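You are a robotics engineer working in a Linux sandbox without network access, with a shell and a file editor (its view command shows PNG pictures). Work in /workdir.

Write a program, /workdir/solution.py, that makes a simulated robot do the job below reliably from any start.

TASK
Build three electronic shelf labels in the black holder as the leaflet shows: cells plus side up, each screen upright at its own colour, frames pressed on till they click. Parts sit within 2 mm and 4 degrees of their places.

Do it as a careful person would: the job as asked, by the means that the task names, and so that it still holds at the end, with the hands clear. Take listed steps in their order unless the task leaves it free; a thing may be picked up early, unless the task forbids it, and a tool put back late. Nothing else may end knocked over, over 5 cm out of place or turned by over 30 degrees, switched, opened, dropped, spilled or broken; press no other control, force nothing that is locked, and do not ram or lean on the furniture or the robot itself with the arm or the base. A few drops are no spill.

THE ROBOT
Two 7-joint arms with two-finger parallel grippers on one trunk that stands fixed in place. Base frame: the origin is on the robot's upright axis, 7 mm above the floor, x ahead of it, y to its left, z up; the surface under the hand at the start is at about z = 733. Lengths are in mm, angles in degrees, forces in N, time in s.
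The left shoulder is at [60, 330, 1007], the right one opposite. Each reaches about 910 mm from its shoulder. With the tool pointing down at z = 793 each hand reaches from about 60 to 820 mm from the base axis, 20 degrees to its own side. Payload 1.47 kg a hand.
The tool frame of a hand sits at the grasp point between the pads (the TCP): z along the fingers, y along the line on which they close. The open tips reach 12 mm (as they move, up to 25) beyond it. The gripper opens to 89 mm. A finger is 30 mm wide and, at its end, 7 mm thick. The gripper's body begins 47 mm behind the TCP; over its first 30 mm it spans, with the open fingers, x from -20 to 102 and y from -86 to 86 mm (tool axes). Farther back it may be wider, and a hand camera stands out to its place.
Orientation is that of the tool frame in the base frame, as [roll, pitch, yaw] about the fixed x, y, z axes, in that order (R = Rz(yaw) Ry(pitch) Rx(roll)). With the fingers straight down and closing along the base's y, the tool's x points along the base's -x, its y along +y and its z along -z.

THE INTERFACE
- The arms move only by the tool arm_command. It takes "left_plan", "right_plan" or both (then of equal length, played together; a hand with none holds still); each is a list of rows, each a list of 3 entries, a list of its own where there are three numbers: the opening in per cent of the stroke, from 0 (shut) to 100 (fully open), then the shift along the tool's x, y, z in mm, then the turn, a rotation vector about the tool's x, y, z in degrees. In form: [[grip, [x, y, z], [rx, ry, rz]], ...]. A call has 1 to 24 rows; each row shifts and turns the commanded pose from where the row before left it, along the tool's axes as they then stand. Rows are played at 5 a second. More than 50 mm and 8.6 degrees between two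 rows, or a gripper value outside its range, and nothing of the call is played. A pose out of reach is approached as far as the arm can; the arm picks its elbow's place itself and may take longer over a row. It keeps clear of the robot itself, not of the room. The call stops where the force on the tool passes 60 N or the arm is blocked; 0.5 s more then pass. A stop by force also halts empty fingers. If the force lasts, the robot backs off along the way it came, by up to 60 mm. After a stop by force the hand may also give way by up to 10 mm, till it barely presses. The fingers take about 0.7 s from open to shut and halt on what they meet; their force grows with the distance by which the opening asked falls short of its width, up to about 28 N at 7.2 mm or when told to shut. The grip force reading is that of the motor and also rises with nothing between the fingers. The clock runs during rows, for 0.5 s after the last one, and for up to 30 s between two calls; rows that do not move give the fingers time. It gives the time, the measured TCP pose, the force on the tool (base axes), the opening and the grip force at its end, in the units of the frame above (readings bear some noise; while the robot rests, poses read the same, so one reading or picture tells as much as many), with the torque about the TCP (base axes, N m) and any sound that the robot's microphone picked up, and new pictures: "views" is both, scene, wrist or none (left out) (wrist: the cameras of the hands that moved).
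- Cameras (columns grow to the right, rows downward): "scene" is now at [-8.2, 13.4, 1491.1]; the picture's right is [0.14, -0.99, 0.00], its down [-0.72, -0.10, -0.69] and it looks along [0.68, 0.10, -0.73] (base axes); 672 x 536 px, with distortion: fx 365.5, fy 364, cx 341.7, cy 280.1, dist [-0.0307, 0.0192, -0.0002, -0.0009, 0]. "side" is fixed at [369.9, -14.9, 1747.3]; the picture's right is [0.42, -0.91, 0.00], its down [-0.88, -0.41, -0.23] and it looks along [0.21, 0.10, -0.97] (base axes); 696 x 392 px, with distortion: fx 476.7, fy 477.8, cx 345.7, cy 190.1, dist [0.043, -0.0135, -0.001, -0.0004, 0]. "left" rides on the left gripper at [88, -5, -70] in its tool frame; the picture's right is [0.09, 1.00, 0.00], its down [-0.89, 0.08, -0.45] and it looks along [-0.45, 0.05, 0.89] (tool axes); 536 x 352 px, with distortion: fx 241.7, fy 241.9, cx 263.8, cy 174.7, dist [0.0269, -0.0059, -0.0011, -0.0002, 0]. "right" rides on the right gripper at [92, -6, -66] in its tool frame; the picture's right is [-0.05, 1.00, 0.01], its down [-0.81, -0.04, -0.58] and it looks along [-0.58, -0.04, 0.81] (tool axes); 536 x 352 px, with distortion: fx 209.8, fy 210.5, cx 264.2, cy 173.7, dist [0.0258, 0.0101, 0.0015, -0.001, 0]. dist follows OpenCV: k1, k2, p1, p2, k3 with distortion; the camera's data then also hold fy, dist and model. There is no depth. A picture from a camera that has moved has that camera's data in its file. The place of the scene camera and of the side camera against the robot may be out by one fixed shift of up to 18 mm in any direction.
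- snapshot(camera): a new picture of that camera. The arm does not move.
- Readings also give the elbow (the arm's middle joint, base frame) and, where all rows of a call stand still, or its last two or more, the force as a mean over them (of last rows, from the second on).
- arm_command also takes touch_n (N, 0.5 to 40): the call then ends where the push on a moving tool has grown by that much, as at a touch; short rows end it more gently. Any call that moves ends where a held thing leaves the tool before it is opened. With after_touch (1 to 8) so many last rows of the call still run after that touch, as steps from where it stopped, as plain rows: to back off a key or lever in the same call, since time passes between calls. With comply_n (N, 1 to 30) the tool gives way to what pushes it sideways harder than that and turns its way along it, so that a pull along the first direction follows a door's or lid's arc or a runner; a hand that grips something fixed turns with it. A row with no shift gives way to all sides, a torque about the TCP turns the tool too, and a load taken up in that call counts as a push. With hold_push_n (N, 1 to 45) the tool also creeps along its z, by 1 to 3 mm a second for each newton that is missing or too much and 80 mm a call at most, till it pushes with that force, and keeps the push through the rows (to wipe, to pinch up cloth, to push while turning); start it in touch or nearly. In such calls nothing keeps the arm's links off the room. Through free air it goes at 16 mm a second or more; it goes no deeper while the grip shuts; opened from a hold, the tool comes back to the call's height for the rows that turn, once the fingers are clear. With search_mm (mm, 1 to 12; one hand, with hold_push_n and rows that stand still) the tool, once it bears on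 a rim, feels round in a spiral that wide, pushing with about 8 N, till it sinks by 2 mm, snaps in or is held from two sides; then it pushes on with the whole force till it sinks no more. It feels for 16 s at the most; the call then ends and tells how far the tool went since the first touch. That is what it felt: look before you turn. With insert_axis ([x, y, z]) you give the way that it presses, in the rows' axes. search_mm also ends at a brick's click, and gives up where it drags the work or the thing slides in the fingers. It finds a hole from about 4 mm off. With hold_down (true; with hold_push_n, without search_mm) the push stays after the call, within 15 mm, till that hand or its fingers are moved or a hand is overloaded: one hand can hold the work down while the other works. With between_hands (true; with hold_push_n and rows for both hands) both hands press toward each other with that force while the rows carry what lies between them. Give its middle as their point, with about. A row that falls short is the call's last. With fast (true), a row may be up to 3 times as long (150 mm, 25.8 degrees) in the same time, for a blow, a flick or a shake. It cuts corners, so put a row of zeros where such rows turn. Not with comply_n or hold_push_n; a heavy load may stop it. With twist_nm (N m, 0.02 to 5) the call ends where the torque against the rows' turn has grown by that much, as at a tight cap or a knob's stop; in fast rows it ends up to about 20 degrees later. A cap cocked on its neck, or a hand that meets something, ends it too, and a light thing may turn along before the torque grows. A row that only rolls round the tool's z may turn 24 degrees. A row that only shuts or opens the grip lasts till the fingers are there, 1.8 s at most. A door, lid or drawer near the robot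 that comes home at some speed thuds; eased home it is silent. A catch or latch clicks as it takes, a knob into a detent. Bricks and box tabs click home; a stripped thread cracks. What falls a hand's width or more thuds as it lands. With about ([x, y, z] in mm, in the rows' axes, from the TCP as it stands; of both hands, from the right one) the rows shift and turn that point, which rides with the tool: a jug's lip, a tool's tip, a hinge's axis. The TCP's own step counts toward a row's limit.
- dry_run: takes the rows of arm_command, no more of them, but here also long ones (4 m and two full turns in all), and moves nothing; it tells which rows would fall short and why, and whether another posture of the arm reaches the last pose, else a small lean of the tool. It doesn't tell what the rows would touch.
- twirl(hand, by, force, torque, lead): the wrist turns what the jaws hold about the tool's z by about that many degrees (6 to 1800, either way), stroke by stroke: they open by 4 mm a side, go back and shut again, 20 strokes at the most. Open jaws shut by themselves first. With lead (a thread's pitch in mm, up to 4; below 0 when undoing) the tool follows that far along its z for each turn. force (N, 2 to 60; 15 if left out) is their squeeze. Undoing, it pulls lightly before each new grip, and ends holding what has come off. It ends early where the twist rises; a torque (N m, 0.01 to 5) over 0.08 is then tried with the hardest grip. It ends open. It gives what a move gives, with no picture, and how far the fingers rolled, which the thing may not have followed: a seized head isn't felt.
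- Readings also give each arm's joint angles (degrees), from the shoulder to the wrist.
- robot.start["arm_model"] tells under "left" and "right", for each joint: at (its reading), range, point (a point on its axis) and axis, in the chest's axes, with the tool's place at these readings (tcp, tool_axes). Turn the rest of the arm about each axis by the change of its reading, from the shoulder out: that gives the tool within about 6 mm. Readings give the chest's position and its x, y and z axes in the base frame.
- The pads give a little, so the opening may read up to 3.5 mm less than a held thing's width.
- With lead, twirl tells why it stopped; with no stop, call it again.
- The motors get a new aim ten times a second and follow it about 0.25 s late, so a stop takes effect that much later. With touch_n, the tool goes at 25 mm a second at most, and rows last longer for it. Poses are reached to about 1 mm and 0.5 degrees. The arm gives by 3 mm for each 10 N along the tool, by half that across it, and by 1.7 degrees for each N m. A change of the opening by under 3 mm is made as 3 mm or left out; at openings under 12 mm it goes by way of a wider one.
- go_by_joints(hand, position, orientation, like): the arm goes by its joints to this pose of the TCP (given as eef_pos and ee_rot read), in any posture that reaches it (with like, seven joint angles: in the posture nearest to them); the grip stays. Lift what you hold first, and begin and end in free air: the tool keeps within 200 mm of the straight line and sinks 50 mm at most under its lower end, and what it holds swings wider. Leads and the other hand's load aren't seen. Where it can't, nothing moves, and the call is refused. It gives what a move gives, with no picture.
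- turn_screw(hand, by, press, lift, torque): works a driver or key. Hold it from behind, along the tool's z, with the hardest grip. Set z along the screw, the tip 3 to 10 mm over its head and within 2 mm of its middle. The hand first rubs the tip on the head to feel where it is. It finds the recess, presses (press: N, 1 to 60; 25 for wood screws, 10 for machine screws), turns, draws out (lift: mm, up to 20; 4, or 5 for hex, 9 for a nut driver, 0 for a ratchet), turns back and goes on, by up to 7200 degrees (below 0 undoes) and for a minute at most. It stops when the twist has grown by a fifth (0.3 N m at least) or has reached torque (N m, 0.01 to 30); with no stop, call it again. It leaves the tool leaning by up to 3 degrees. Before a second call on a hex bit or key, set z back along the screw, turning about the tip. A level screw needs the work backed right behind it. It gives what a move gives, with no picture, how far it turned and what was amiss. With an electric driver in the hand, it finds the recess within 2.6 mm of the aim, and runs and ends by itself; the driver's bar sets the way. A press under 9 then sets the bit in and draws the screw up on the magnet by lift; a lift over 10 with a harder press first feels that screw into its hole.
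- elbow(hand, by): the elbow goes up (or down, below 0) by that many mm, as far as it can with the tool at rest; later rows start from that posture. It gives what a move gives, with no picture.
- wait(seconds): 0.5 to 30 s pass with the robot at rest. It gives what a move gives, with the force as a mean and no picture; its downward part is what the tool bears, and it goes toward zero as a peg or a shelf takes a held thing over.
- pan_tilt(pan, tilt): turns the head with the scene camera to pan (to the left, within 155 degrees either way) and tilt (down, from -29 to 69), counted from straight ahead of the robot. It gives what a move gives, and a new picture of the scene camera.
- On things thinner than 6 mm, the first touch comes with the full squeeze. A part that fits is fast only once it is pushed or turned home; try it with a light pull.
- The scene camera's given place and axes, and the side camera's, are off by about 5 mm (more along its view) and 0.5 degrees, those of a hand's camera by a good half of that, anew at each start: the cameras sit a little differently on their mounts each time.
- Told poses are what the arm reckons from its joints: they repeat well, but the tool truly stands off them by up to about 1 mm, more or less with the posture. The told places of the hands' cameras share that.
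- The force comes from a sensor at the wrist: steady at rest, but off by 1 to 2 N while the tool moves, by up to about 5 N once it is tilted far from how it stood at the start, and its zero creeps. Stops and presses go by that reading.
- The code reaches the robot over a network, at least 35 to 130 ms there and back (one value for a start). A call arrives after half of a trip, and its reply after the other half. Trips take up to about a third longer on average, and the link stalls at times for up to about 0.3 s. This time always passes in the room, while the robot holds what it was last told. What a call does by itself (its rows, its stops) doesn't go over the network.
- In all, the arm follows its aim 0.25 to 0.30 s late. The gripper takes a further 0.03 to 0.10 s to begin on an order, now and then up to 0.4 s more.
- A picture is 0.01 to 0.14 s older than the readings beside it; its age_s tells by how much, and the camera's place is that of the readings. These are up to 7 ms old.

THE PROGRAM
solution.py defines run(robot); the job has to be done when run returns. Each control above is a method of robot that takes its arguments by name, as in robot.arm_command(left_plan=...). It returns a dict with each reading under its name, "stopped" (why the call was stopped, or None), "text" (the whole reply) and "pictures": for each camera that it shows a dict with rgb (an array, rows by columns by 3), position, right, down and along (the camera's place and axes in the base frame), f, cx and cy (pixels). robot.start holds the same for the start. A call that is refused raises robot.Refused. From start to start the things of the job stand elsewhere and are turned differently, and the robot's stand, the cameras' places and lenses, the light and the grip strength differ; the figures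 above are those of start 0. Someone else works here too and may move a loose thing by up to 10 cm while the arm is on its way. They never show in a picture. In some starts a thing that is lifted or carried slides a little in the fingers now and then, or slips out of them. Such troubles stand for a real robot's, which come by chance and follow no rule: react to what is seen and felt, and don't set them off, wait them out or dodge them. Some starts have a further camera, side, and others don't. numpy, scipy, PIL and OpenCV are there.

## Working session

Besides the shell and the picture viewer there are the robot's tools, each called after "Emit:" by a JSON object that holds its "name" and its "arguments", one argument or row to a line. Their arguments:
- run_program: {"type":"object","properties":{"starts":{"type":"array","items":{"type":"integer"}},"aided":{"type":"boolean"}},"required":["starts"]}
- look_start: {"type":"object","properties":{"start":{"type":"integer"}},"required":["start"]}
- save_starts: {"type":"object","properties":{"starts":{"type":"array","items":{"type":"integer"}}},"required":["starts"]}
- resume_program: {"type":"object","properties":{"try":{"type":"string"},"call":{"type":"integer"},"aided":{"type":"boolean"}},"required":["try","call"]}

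Start 0 reads:
time_s: 0.0
left_eef_pos: [408.2, 217.5, 1050.3]
left_ee_rot: [180.0, 0.0, 179.9]
left_wrist_force: [0.0, 0.0, 0.0]
left_moment: [0.0, 0.0, 0.0]
left_opening: 88.7
left_finger_force: 0.0
left_joint angles: [70.4, -31.4, -41.0, 124.1, -20.2, 81.1, -142.9]
left_elbow: [52.9, 453.0, 1277.9]
right_eef_pos: [534.6, -210.0, 982.3]
right_ee_rot: [-179.7, 0.1, -180.0]
right_wrist_force: [0.0, 0.0, 0.0]
right_moment: [0.0, 0.0, 0.0]
right_opening: 88.7
right_finger_force: 0.1
right_joint angles: [119.3, -42.5, -84.1, 107.6, -43.1, 81.1, -134.5]
right_elbow: [199.9, -474.1, 1227.0]
chest position: [-0.2, 0.0, 1007.1]
chest axes: [[1.0, -0.0004, 0.0], [0.0004, 1.0, 0.0], [0.0, 0.0, 1.0]]
head pan, tilt: [8.1, 46.6]
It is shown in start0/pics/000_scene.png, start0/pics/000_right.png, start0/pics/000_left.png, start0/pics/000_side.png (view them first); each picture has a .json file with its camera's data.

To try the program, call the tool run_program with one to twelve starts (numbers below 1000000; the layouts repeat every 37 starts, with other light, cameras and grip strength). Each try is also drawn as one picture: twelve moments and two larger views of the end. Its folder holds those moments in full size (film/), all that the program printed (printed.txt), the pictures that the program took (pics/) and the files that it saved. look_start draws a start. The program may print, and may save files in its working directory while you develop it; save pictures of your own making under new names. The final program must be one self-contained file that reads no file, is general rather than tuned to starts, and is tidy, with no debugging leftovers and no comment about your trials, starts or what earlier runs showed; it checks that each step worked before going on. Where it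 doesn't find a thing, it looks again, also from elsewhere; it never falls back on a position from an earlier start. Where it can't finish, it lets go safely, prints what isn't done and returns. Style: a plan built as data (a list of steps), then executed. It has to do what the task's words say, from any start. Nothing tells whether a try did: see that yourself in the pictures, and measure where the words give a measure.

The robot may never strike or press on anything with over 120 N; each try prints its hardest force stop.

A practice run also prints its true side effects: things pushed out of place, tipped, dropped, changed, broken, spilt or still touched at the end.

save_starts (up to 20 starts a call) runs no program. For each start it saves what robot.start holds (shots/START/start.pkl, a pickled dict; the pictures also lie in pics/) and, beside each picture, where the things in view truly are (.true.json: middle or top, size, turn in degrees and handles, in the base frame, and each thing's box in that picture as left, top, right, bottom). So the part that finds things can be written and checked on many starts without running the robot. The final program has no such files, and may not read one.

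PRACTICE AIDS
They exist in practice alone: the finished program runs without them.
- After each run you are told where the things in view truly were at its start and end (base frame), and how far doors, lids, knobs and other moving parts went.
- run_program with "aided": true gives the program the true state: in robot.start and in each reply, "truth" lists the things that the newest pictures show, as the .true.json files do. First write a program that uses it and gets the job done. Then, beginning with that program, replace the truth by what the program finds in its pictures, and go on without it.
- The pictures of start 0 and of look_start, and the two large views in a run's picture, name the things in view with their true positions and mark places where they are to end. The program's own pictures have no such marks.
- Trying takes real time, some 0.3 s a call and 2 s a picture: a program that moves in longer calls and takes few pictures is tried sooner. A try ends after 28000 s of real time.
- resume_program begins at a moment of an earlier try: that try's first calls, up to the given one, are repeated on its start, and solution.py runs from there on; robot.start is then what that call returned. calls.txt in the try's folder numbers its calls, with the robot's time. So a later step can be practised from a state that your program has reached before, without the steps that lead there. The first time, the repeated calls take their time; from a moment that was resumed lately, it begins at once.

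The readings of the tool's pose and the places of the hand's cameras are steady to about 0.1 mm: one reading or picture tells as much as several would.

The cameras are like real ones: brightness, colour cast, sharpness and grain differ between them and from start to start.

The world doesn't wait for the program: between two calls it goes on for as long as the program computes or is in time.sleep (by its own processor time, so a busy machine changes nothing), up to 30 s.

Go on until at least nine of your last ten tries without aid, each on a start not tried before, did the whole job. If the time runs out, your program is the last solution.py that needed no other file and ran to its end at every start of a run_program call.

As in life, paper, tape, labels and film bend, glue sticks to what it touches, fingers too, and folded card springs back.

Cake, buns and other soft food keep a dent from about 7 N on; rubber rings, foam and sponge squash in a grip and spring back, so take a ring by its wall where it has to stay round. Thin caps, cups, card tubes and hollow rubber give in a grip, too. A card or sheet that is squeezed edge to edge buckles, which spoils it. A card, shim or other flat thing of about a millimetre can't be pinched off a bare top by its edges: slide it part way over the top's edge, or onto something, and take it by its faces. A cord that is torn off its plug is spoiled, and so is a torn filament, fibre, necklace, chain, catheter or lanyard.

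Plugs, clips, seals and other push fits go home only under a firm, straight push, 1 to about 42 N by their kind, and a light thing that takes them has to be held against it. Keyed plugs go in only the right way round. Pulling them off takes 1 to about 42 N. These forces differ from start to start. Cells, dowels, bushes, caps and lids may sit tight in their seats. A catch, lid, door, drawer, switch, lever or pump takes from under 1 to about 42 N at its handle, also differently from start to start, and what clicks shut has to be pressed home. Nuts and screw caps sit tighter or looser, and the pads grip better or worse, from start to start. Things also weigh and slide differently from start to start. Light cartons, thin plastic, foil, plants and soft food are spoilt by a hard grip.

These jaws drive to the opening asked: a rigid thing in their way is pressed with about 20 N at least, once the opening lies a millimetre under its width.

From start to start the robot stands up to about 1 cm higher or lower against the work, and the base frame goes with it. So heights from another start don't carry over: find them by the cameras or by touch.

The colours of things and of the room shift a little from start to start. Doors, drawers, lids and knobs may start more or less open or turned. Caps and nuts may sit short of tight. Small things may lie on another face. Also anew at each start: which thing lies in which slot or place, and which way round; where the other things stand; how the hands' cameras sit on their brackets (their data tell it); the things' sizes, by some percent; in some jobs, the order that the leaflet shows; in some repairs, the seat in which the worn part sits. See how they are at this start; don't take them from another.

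```bash
cd /workdir; ls -laR . | head -50; cat start0/pics/*.json
```

```text
.:
total 16
drwxr-xr-x  4 agent agent 4096 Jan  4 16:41 .
drwxr-xr-x 22 root  root  4096 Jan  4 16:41 ..
drwxr-xr-x  2 agent agent 4096 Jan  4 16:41 pics
drwxr-xr-x  3 agent agent 4096 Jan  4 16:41 start0

./pics:
total 8
drwxr-xr-x 2 agent agent 4096 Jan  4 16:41 .
drwxr-xr-x 4 agent agent 4096 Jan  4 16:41 ..

./start0:
total 12
drwxr-xr-x 3 agent agent 4096 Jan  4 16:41 .
drwxr-xr-x 4 agent agent 4096 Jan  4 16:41 ..
drwxr-xr-x 2 agent agent 4096 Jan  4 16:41 pics

./start0/pics:
total 1440
drwxr-xr-x 2 agent agent   4096 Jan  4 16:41 .
drwxr-xr-x 3 agent agent   4096 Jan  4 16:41 ..
-rw-r--r-- 1 agent agent    275 Jan  1  1970 000_left.json
-rw-r--r-- 1 agent agent 282637 Jan  1  1970 000_left.png
-rw-r--r-- 1 agent agent    274 Jan  1  1970 000_right.json
-rw-r--r-- 1 agent agent 308717 Jan  1  1970 000_right.png
-rw-r--r-- 1 agent agent    272 Jan  1  1970 000_scene.json
-rw-r--r-- 1 agent agent 480530 Jan  1  1970 000_scene.png
-rw-r--r-- 1 agent agent    274 Jan  1  1970 000_side.json
-rw-r--r-- 1 agent agent 365985 Jan  1  1970 000_side.png
{"position": [319.5, 213.8, 1119.5], "right": [-0.0911, 0.9958, 0.0058], "down": [0.8898, 0.0788, 0.4496], "along": [0.4472, 0.046, -0.8933], "f": 241.7, "cx": 263.8, "cy": 174.7, "fy": 241.9, "dist": [0.0269, -0.0059, -0.0011, -0.0002, 0], "model": "radial", "age_s": 0.046}{"position": [442.8, -215.7, 1047.4], "right": [0.0551, 0.9984, -0.0128], "down": [0.8102, -0.0372, 0.585], "along": [0.5835, -0.0427, -0.811], "f": 209.8, "cx": 264.2, "cy": 173.7, "fy": 210.5, "dist": [0.0258, 0.0101, 0.0015, -0.001, 0], "model": "radial", "age_s": 0.051}{"position": [-8.2, 13.4, 1491.1], "right": [0.1411, -0.99, 0.0], "down": [-0.7196, -0.1026, -0.6868], "along":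 [0.6799, 0.0969, -0.7269], "f": 365.5, "cx": 341.7, "cy": 280.1, "fy": 364.0, "dist": [-0.0307, 0.0192, -0.0002, -0.0009, 0], "model": "radial", "age_s": 0.034}{"position": [369.9, -14.9, 1747.3], "right": [0.4204, -0.9073, 0.0], "down": [-0.8824, -0.4088, -0.2327], "along": [0.2111, 0.0978, -0.9726], "f": 476.7, "cx": 345.7, "cy": 190.1, "fy": 477.8, "dist": [0.043, -0.0135, -0.001, -0.0004, 0], "model": "radial", "age_s": 0.032}
```

View /workdir/start0/pics/000_scene.png

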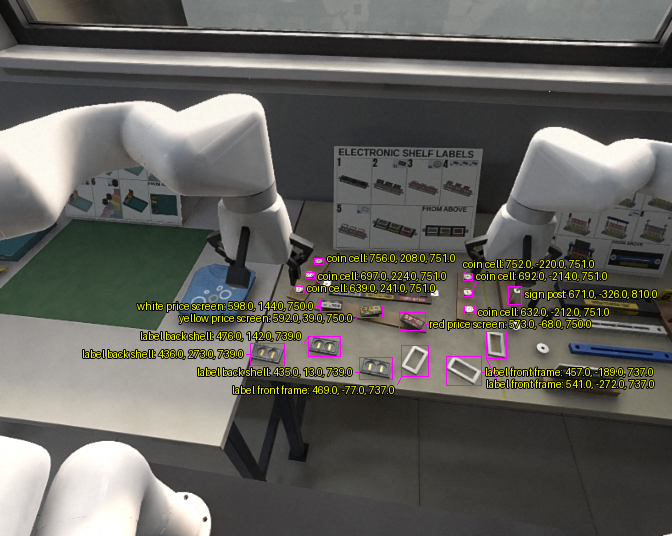

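View /workdir/start0/pics/000_right.png

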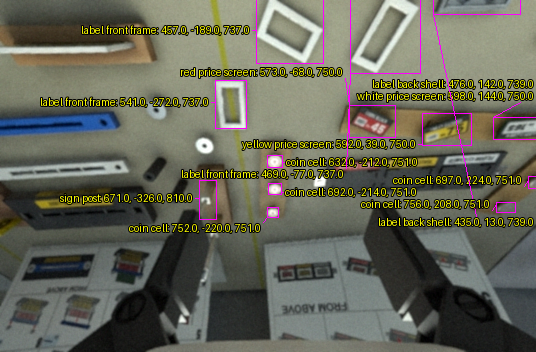

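View /workdir/start0/pics/000_left.png

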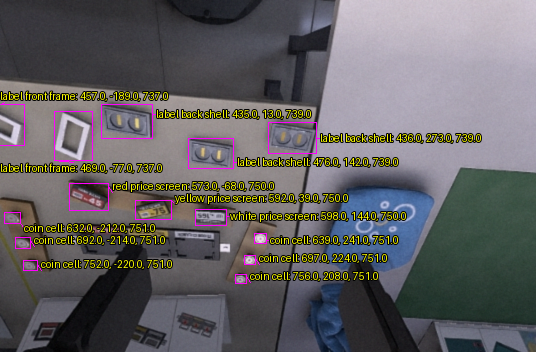

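View /workdir/start0/pics/000_side.png

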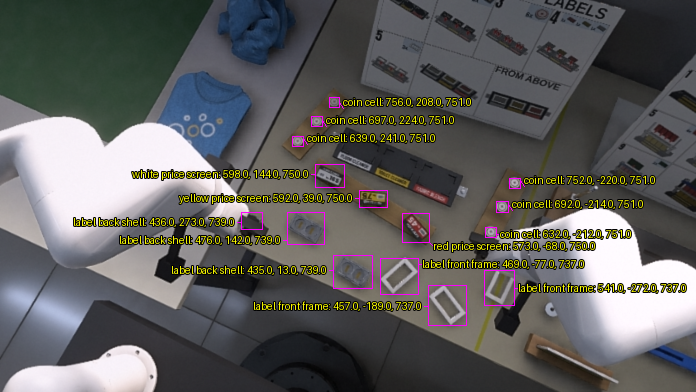

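Emit:
{"name": "save_starts", "arguments": {
  "starts": [0,1,2,3,4,5,6,7,8,9,10,11,12,13,14,15,16,17,18,19]
}}

```text
shots/0: start.pkl, pics/000_scene.true.json, pics/000_right.true.json, pics/000_left.true.json, pics/000_side.true.json
shots/1: start.pkl, pics/000_scene.true.json, pics/000_right.true.json, pics/000_left.true.json, pics/000_side.true.json
shots/2: start.pkl, pics/000_scene.true.json, pics/000_right.true.json, pics/000_left.true.json, pics/000_side.true.json
shots/3: start.pkl, pics/000_scene.true.json, pics/000_right.true.json, pics/000_left.true.json, pics/000_side.true.json
shots/4: start.pkl, pics/000_scene.true.json, pics/000_right.true.json, pics/000_left.true.json, pics/000_side.true.json
shots/5: start.pkl, pics/000_scene.true.json, pics/000_right.true.json, pics/000_left.true.json, pics/000_side.true.json
shots/6: start.pkl, pics/000_scene.true.json, pics/000_right.true.json, pics/000_left.true.json, pics/000_side.true.json
shots/7: start.pkl, pics/000_scene.true.json, pics/000_right.true.json, pics/000_left.true.json, pics/000_side.true.json
shots/8: start.pkl, pics/000_scene.true.json, pics/000_right.true.json, pics/000_left.true.json, pics/000_side.true.json
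shots/9: start.pkl, pics/000_scene.true.json, pics/000_right.true.json, pics/000_left.true.json, pics/000_side.true.json
shots/10: start.pkl, pics/000_scene.true.json, pics/000_right.true.json, pics/000_left.true.json, pics/000_side.true.json
shots/11: start.pkl, pics/000_scene.true.json, pics/000_right.true.json, pics/000_left.true.json, pics/000_side.true.json
shots/12: start.pkl, pics/000_scene.true.json, pics/000_right.true.json, pics/000_left.true.json, pics/000_side.true.json
shots/13: start.pkl, pics/000_scene.true.json, pics/000_right.true.json, pics/000_left.true.json, pics/000_side.true.json
shots/14: start.pkl, pics/000_scene.true.json, pics/000_right.true.json, pics/000_left.true.json, pics/000_side.true.json
shots/15: start.pkl, pics/000_scene.true.json, pics/000_right.true.json, pics/000_left.true.json, pics/000_side.true.json
shots/16: start.pkl, pics/000_scene.true.json, pics/000_right.true.json, pics/000_left.true.json, pics/000_side.true.json
shots/17: start.pkl, pics/000_scene.true.json, pics/000_right.true.json, pics/000_left.true.json, pics/000_side.true.json
shots/18: start.pkl, pics/000_scene.true.json, pics/000_right.true.json, pics/000_left.true.json, pics/000_side.true.json
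shots/19: start.pkl, pics/000_scene.true.json, pics/000_right.true.json, pics/000_left.true.json, pics/000_side.true.json
```

```bash
cd /workdir; ls -R shots | head -40; cat shots/0/pics/*scene*.true.json; nproc; free -g; python3 -c "import cv2, scipy, numpy, sys; print(cv2.__version__, scipy.__version__, numpy.__version__, sys.version)"; pip list 2>/dev/null
```

```text
shots:
0
1
10
11
12
13
14
15
16
17
18
19
2
3
4
5
6
7
8
9

shots/0:
pics
start.pkl

shots/0/pics:
000_left.json
000_left.png
000_left.true.json
000_right.json
000_right.png
000_right.true.json
000_scene.json
000_scene.png
000_scene.true.json
000_side.json
000_side.png
000_side.true.json

{"time_s": 0.0, "things": [{"name": "label back shell", "centre": [436.0, 273.0, 739.0], "size": [70.0, 40.0, 11.0], "yaw": -94.0, "tilt": 0, "foot_top_z": [733.0, 745.0], "box": [250, 343, 284, 365]}, {"name": "coin cell", "centre": [639.0, 241.0, 751.0], "size": [23.0, 23.0, 5.0], "yaw": -93.0, "tilt": 0, "foot_top_z": [749.0, 753.0], "box": [295, 286, 303, 293]}, {"name": "coin cell", "centre": [632.0, -212.0, 751.0], "size": [23.0, 23.0, 5.0], "yaw": 102.0, "tilt": 0, "foot_top_z": [749.0, 753.0], "box": [464, 305, 474, 313]}, {"name": "white price screen", "centre": [598.0, 144.0, 750.0], "size": [57.0, 28.0, 5.0], "yaw": -89.0, "tilt": 0, "foot_top_z": [748.0, 752.0], "box": [320, 299, 343, 311]}, {"name": "label back shell", "centre": [476.0, 142.0, 739.0], "size": [70.0, 40.0, 11.0], "yaw": -94.0, "tilt": 0, "foot_top_z": [733.0, 745.0], "box": [308, 336, 340, 356]}, {"name": "coin cell", "centre": [697.0, 224.0, 751.0], "size": [23.0, 23.0, 5.0], "yaw": -95.0, "tilt": 0, "foot_top_z": [749.0, 753.0], "box": [305, 272, 314, 278]}, {"name": "coin cell", "centre": [692.0, -214.0, 751.0], "size": [23.0, 23.0, 5.0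], "yaw": 70.0, "tilt": 0, "foot_top_z": [749.0, 753.0], "box": [463, 289, 472, 296]}, {"name": "yellow price screen", "centre": [592.0, 39.0, 750.0], "size": [57.0, 28.0, 5.0], "yaw": 109.0, "tilt": 0, "foot_top_z": [748.0, 752.0], "box": [359, 305, 382, 317]}, {"name": "label back shell", "centre": [435.0, 13.0, 739.0], "size": [70.0, 40.0, 11.0], "yaw": -95.0, "tilt": 0, "foot_top_z": [733.0, 745.0], "box": [359, 357, 392, 379]}, {"name": "coin cell", "centre": [756.0, 208.0, 751.0], "size": [23.0, 23.0, 5.0], "yaw": -113.0, "tilt": 0, "foot_top_z": [749.0, 753.0], "box": [314, 258, 323, 264]}, {"name": "coin cell", "centre": [752.0, -220.0, 751.0], "size": [23.0, 23.0, 5.0], "yaw": 95.0, "tilt": 0, "foot_top_z": [749.0, 753.0], "box": [463, 273, 472, 280]}, {"name": "red price screen", "centre": [573.0, -68.0, 750.0], "size": [57.0, 28.0, 5.0], "yaw": 64.0, "tilt": 0, "foot_top_z": [748.0, 752.0], "box": [399, 312, 425, 330]}, {"name": "label front frame", "centre": [469.0, -77.0, 737.0], "size": [70.0, 40.0, 8.0], "yaw": -25.0, "tilt": 0, "foot_top_z": [733.0, 741.0], "box": [401, 345, 428, 376]}, {"name": "label front frame", "centre": [457.0, -189.0, 737.0], "size": [70.0, 40.0, 8.0], "yaw": -119.0, "tilt": 0, "foot_top_z": [733.0, 741.0], "box": [446, 356, 481, 385]}, {"name": "label front frame", "centre": [541.0, -272.0, 737.0], "size": [70.0, 40.0, 8.0], "yaw": -4.0, "tilt": 0, "foot_top_z": [733.0, 741.0], "box": [486, 331, 506, 358]}, {"name": "sign post", "centre": [671.0, -326.0, 810.0], "size": [13.0, 13.0, 143.0], "yaw": -92.0, "tilt": 0, "foot_top_z": [739.0, 882.0], "box": [508, 286, 521, 304]}]}2
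               total        used        free      shared  buff/cache   available
Mem:               3           0           3           0           0           3
Swap:              0           0           0
4.12.0 1.16.1 2.3.5 3.13.15 (main, Aug  5 2026, 12:25:43) [GCC 15.3.0]
```

Emit:
{"name": "save_starts", "arguments": {
  "starts": [20,21,22,23,24,25,26,27,28,29,30,31,32,33,34,35,36]
}}

```text
shots/20: start.pkl, pics/000_scene.true.json, pics/000_right.true.json, pics/000_left.true.json, pics/000_side.true.json
shots/21: start.pkl, pics/000_scene.true.json, pics/000_right.true.json, pics/000_left.true.json, pics/000_side.true.json
shots/22: start.pkl, pics/000_scene.true.json, pics/000_right.true.json, pics/000_left.true.json, pics/000_side.true.json
shots/23: start.pkl, pics/000_scene.true.json, pics/000_right.true.json, pics/000_left.true.json, pics/000_side.true.json
shots/24: start.pkl, pics/000_scene.true.json, pics/000_right.true.json, pics/000_left.true.json, pics/000_side.true.json
shots/25: start.pkl, pics/000_scene.true.json, pics/000_right.true.json, pics/000_left.true.json, pics/000_side.true.json
shots/26: start.pkl, pics/000_scene.true.json, pics/000_right.true.json, pics/000_left.true.json, pics/000_side.true.json
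shots/27: start.pkl, pics/000_scene.true.json, pics/000_right.true.json, pics/000_left.true.json, pics/000_side.true.json
shots/28: start.pkl, pics/000_scene.true.json, pics/000_right.true.json, pics/000_left.true.json, pics/000_side.true.json
shots/29: start.pkl, pics/000_scene.true.json, pics/000_right.true.json, pics/000_left.true.json, pics/000_side.true.json
shots/30: start.pkl, pics/000_scene.true.json, pics/000_right.true.json, pics/000_left.true.json, pics/000_side.true.json
shots/31: start.pkl, pics/000_scene.true.json, pics/000_right.true.json, pics/000_left.true.json, pics/000_side.true.json
shots/32: start.pkl, pics/000_scene.true.json, pics/000_right.true.json, pics/000_left.true.json, pics/000_side.true.json
shots/33: start.pkl, pics/000_scene.true.json, pics/000_right.true.json, pics/000_left.true.json, pics/000_side.true.json
shots/34: start.pkl, pics/000_scene.true.json, pics/000_right.true.json, pics/000_left.true.json, pics/000_side.true.json
shots/35: start.pkl, pics/000_scene.true.json, pics/000_right.true.json, pics/000_left.true.json, pics/000_side.true.json
shots/36: start.pkl, pics/000_scene.true.json, pics/000_right.true.json, pics/000_left.true.json, pics/000_side.true.json
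```

```bash
cd /workdir; python3 -c "
import pickle
d=pickle.load(open('shots/0/start.pkl','rb'))
for k,v in d.items():
    if k=='pictures':
        for c,p in v.items(): print(c,{a:(b if a!='rgb' else b.shape) for a,b in p.items()})
    else: print(k,repr(v))
"
mkdir -p v; python3 -c "
import cv2
im=cv2.imread('shots/0/pics/000_scene.png')
cv2.imwrite('v/a.png',cv2.resize(im[130:410,230:560],None,fx=4,fy=4,interpolation=cv2.INTER_CUBIC))
im=cv2.imread('shots/0/pics/000_side.png')
cv2.imwrite('v/b.png',cv2.resize(im[0:340,220:580],None,fx=4,fy=4,interpolation=cv2.INTER_CUBIC))
"
```

```text
stopped None
text 'time_s: 0.0\nleft_eef_pos: [408.2, 217.5, 1050.3]\nleft_ee_rot: [180.0, 0.0, 179.9]\nleft_wrist_force: [0.0, 0.0, 0.0]\nleft_moment: [0.0, 0.0, 0.0]\nleft_opening: 88.7\nleft_finger_force: 0.0\nleft_joint angles: [70.4, -31.4, -41.0, 124.1, -20.2, 81.1, -142.9]\nleft_elbow: [52.9, 453.0, 1277.9]\nright_eef_pos: [534.6, -210.0, 982.3]\nright_ee_rot: [-179.7, 0.1, -180.0]\nright_wrist_force: [0.0, 0.0, 0.0]\nright_moment: [0.0, 0.0, 0.0]\nright_opening: 88.7\nright_finger_force: 0.1\nright_joint angles: [119.3, -42.5, -84.1, 107.6, -43.1, 81.1, -134.5]\nright_elbow: [199.9, -474.1, 1227.0]\nchest position: [-0.2, 0.0, 1007.1]\nchest axes: [[1.0, -0.0004, 0.0], [0.0004, 1.0, 0.0], [0.0, 0.0, 1.0]]\nhead pan, tilt: [8.1, 46.6]'
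time_s 0.0
left_eef_pos [408.2, 217.5, 1050.3]
left_ee_rot [180.0, 0.0, 179.9]
left_wrist_force [0.0, 0.0, 0.0]
left_moment [0.0, 0.0, 0.0]
left_opening 88.7
left_finger_force 0.0
left_joint angles [70.4, -31.4, -41.0, 124.1, -20.2, 81.1, -142.9]
left_elbow [52.9, 453.0, 1277.9]
right_eef_pos [534.6, -210.0, 982.3]
right_ee_rot [-179.7, 0.1, -180.0]
right_wrist_force [0.0, 0.0, 0.0]
right_moment [0.0, 0.0, 0.0]
right_opening 88.7
right_finger_force 0.1
right_joint angles [119.3, -42.5, -84.1, 107.6, -43.1, 81.1, -134.5]
right_elbow [199.9, -474.1, 1227.0]
chest position [-0.2, 0.0, 1007.1]
chest axes [[1.0, -0.0004, 0.0], [0.0004, 1.0, 0.0], [0.0, 0.0, 1.0]]
head pan, tilt [8.1, 46.6]
scene {'position': array([  -8.2,   13.4, 1491.1]), 'right': array([ 0.1411, -0.99  ,  0.    ]), 'down': array([-0.7196, -0.1026, -0.6868]), 'along': array([ 0.6799,  0.0969, -0.7269]), 'f': 365.5, 'cx': 341.7, 'cy': 280.1, 'fy': 364.0, 'dist': array([-0.0307,  0.0192, -0.0002, -0.0009,  0.    ]), 'model': 'radial', 'age_s': 0.034, 'rgb': (536, 672, 3)}
right {'position': array([ 442.8, -215.7, 1047.4]), 'right': array([ 0.0551,  0.9984, -0.0128]), 'down': array([ 0.8102, -0.0372,  0.585 ]), 'along': array([ 0.5835, -0.0427, -0.811 ]), 'f': 209.8, 'cx': 264.2, 'cy': 173.7, 'fy': 210.5, 'dist': array([ 0.0258,  0.0101,  0.0015, -0.001 ,  0.    ]), 'model': 'radial', 'age_s': 0.051, 'rgb': (352, 536, 3)}
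left {'position': array([ 319.5,  213.8, 1119.5]), 'right': array([-0.0911,  0.9958,  0.0058]), 'down': array([0.8898, 0.0788, 0.4496]), 'along': array([ 0.4472,  0.046 , -0.8933]), 'f': 241.7, 'cx': 263.8, 'cy': 174.7, 'fy': 241.9, 'dist': array([ 0.0269, -0.0059, -0.0011, -0.0002,  0.    ]), 'model': 'radial', 'age_s': 0.046, 'rgb': (352, 536, 3)}
side {'position': array([ 369.9,  -14.9, 1747.3]), 'right': array([ 0.4204, -0.9073,  0.    ]), 'down': array([-0.8824, -0.4088, -0.2327]), 'along': array([ 0.2111,  0.0978, -0.9726]), 'f': 476.7, 'cx': 345.7, 'cy': 190.1, 'fy': 477.8, 'dist': array([ 0.043 , -0.0135, -0.001 , -0.0004,  0.    ]), 'model': 'radial', 'age_s': 0.032, 'rgb': (392, 696, 3)}
arm_model {'left': {'at': [70.45, -31.39, -40.98, 124.14, -20.2, 81.13, -142.9], 'range': [[-175.0, 175.0], [-116.0, 118.0], [-175.0, 175.0], [-3.0, 181.0], [-175.0, 175.0], [-95.0, 178.0], [-175.0, 175.0]], 'point': [[60.0, 330.0, 0.0], [60.0, 330.0, 0.0], [8.9, 473.8, 250.1], [52.7, 453.4, 270.8], [347.6, 263.8, 290.0], [347.6, 263.8, 290.0], [408.2, 217.8, 193.1]], 'axis': [[0.0, 0.0, -1.0], [0.9423, 0.3347, 0.0], [0.1743, -0.4908, -0.8536], [0.5241, 0.7802, -0.3415], [-0.7878, 0.5964, 0.1535], [0.6036, 0.7973, -0.0003], [-0.0003, 0.0007, 1.0]], 'slides': [False, False, False, False, False, False, False], 'tcp': [408.3, 217.7, 43.3], 'tool_axes': [[-1.0, 0.0005, -0.0003], [0.0005, 1.0, -0.0007], [0.0003, -0.0007, -1.0]]}, 'right': {'at': [119.26, -42.48, -84.09, 107.61, -43.08, 81.13, -134.48], 'range': [[-175.0, 175.0], [-116.0, 118.0], [-175.0, 175.0], [-3.0, 181.0], [-175.0, 175.0], [-95.0, 178.0], [-175.0, 175.0]], 'point': [[60.0, -330.0, 0.0], [60.0, -330.0, 0.0], [156.7, -502.6, 216.1], [200.3, -473.6, 219.8], [481.2, -262.8, 222.2], [481.2, -262.8, 222.2], [534.5, -209.0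, 125.0]], 'axis': [[0.0, 0.0, 1.0], [-0.8724, -0.4887, 0.0], [0.33, -0.5891, 0.7376], [-0.4484, 0.5897, 0.6717], [0.692, 0.7047, -0.1568], [-0.714, 0.7002, -0.0039], [0.0009, -0.0046, -1.0]], 'slides': [False, False, False, False, False, False, False], 'tcp': [534.6, -209.7, -24.8], 'tool_axes': [[-1.0, -0.0007, -0.0009], [-0.0007, 1.0, -0.0046], [0.0009, -0.0046, -1.0]]}}
```

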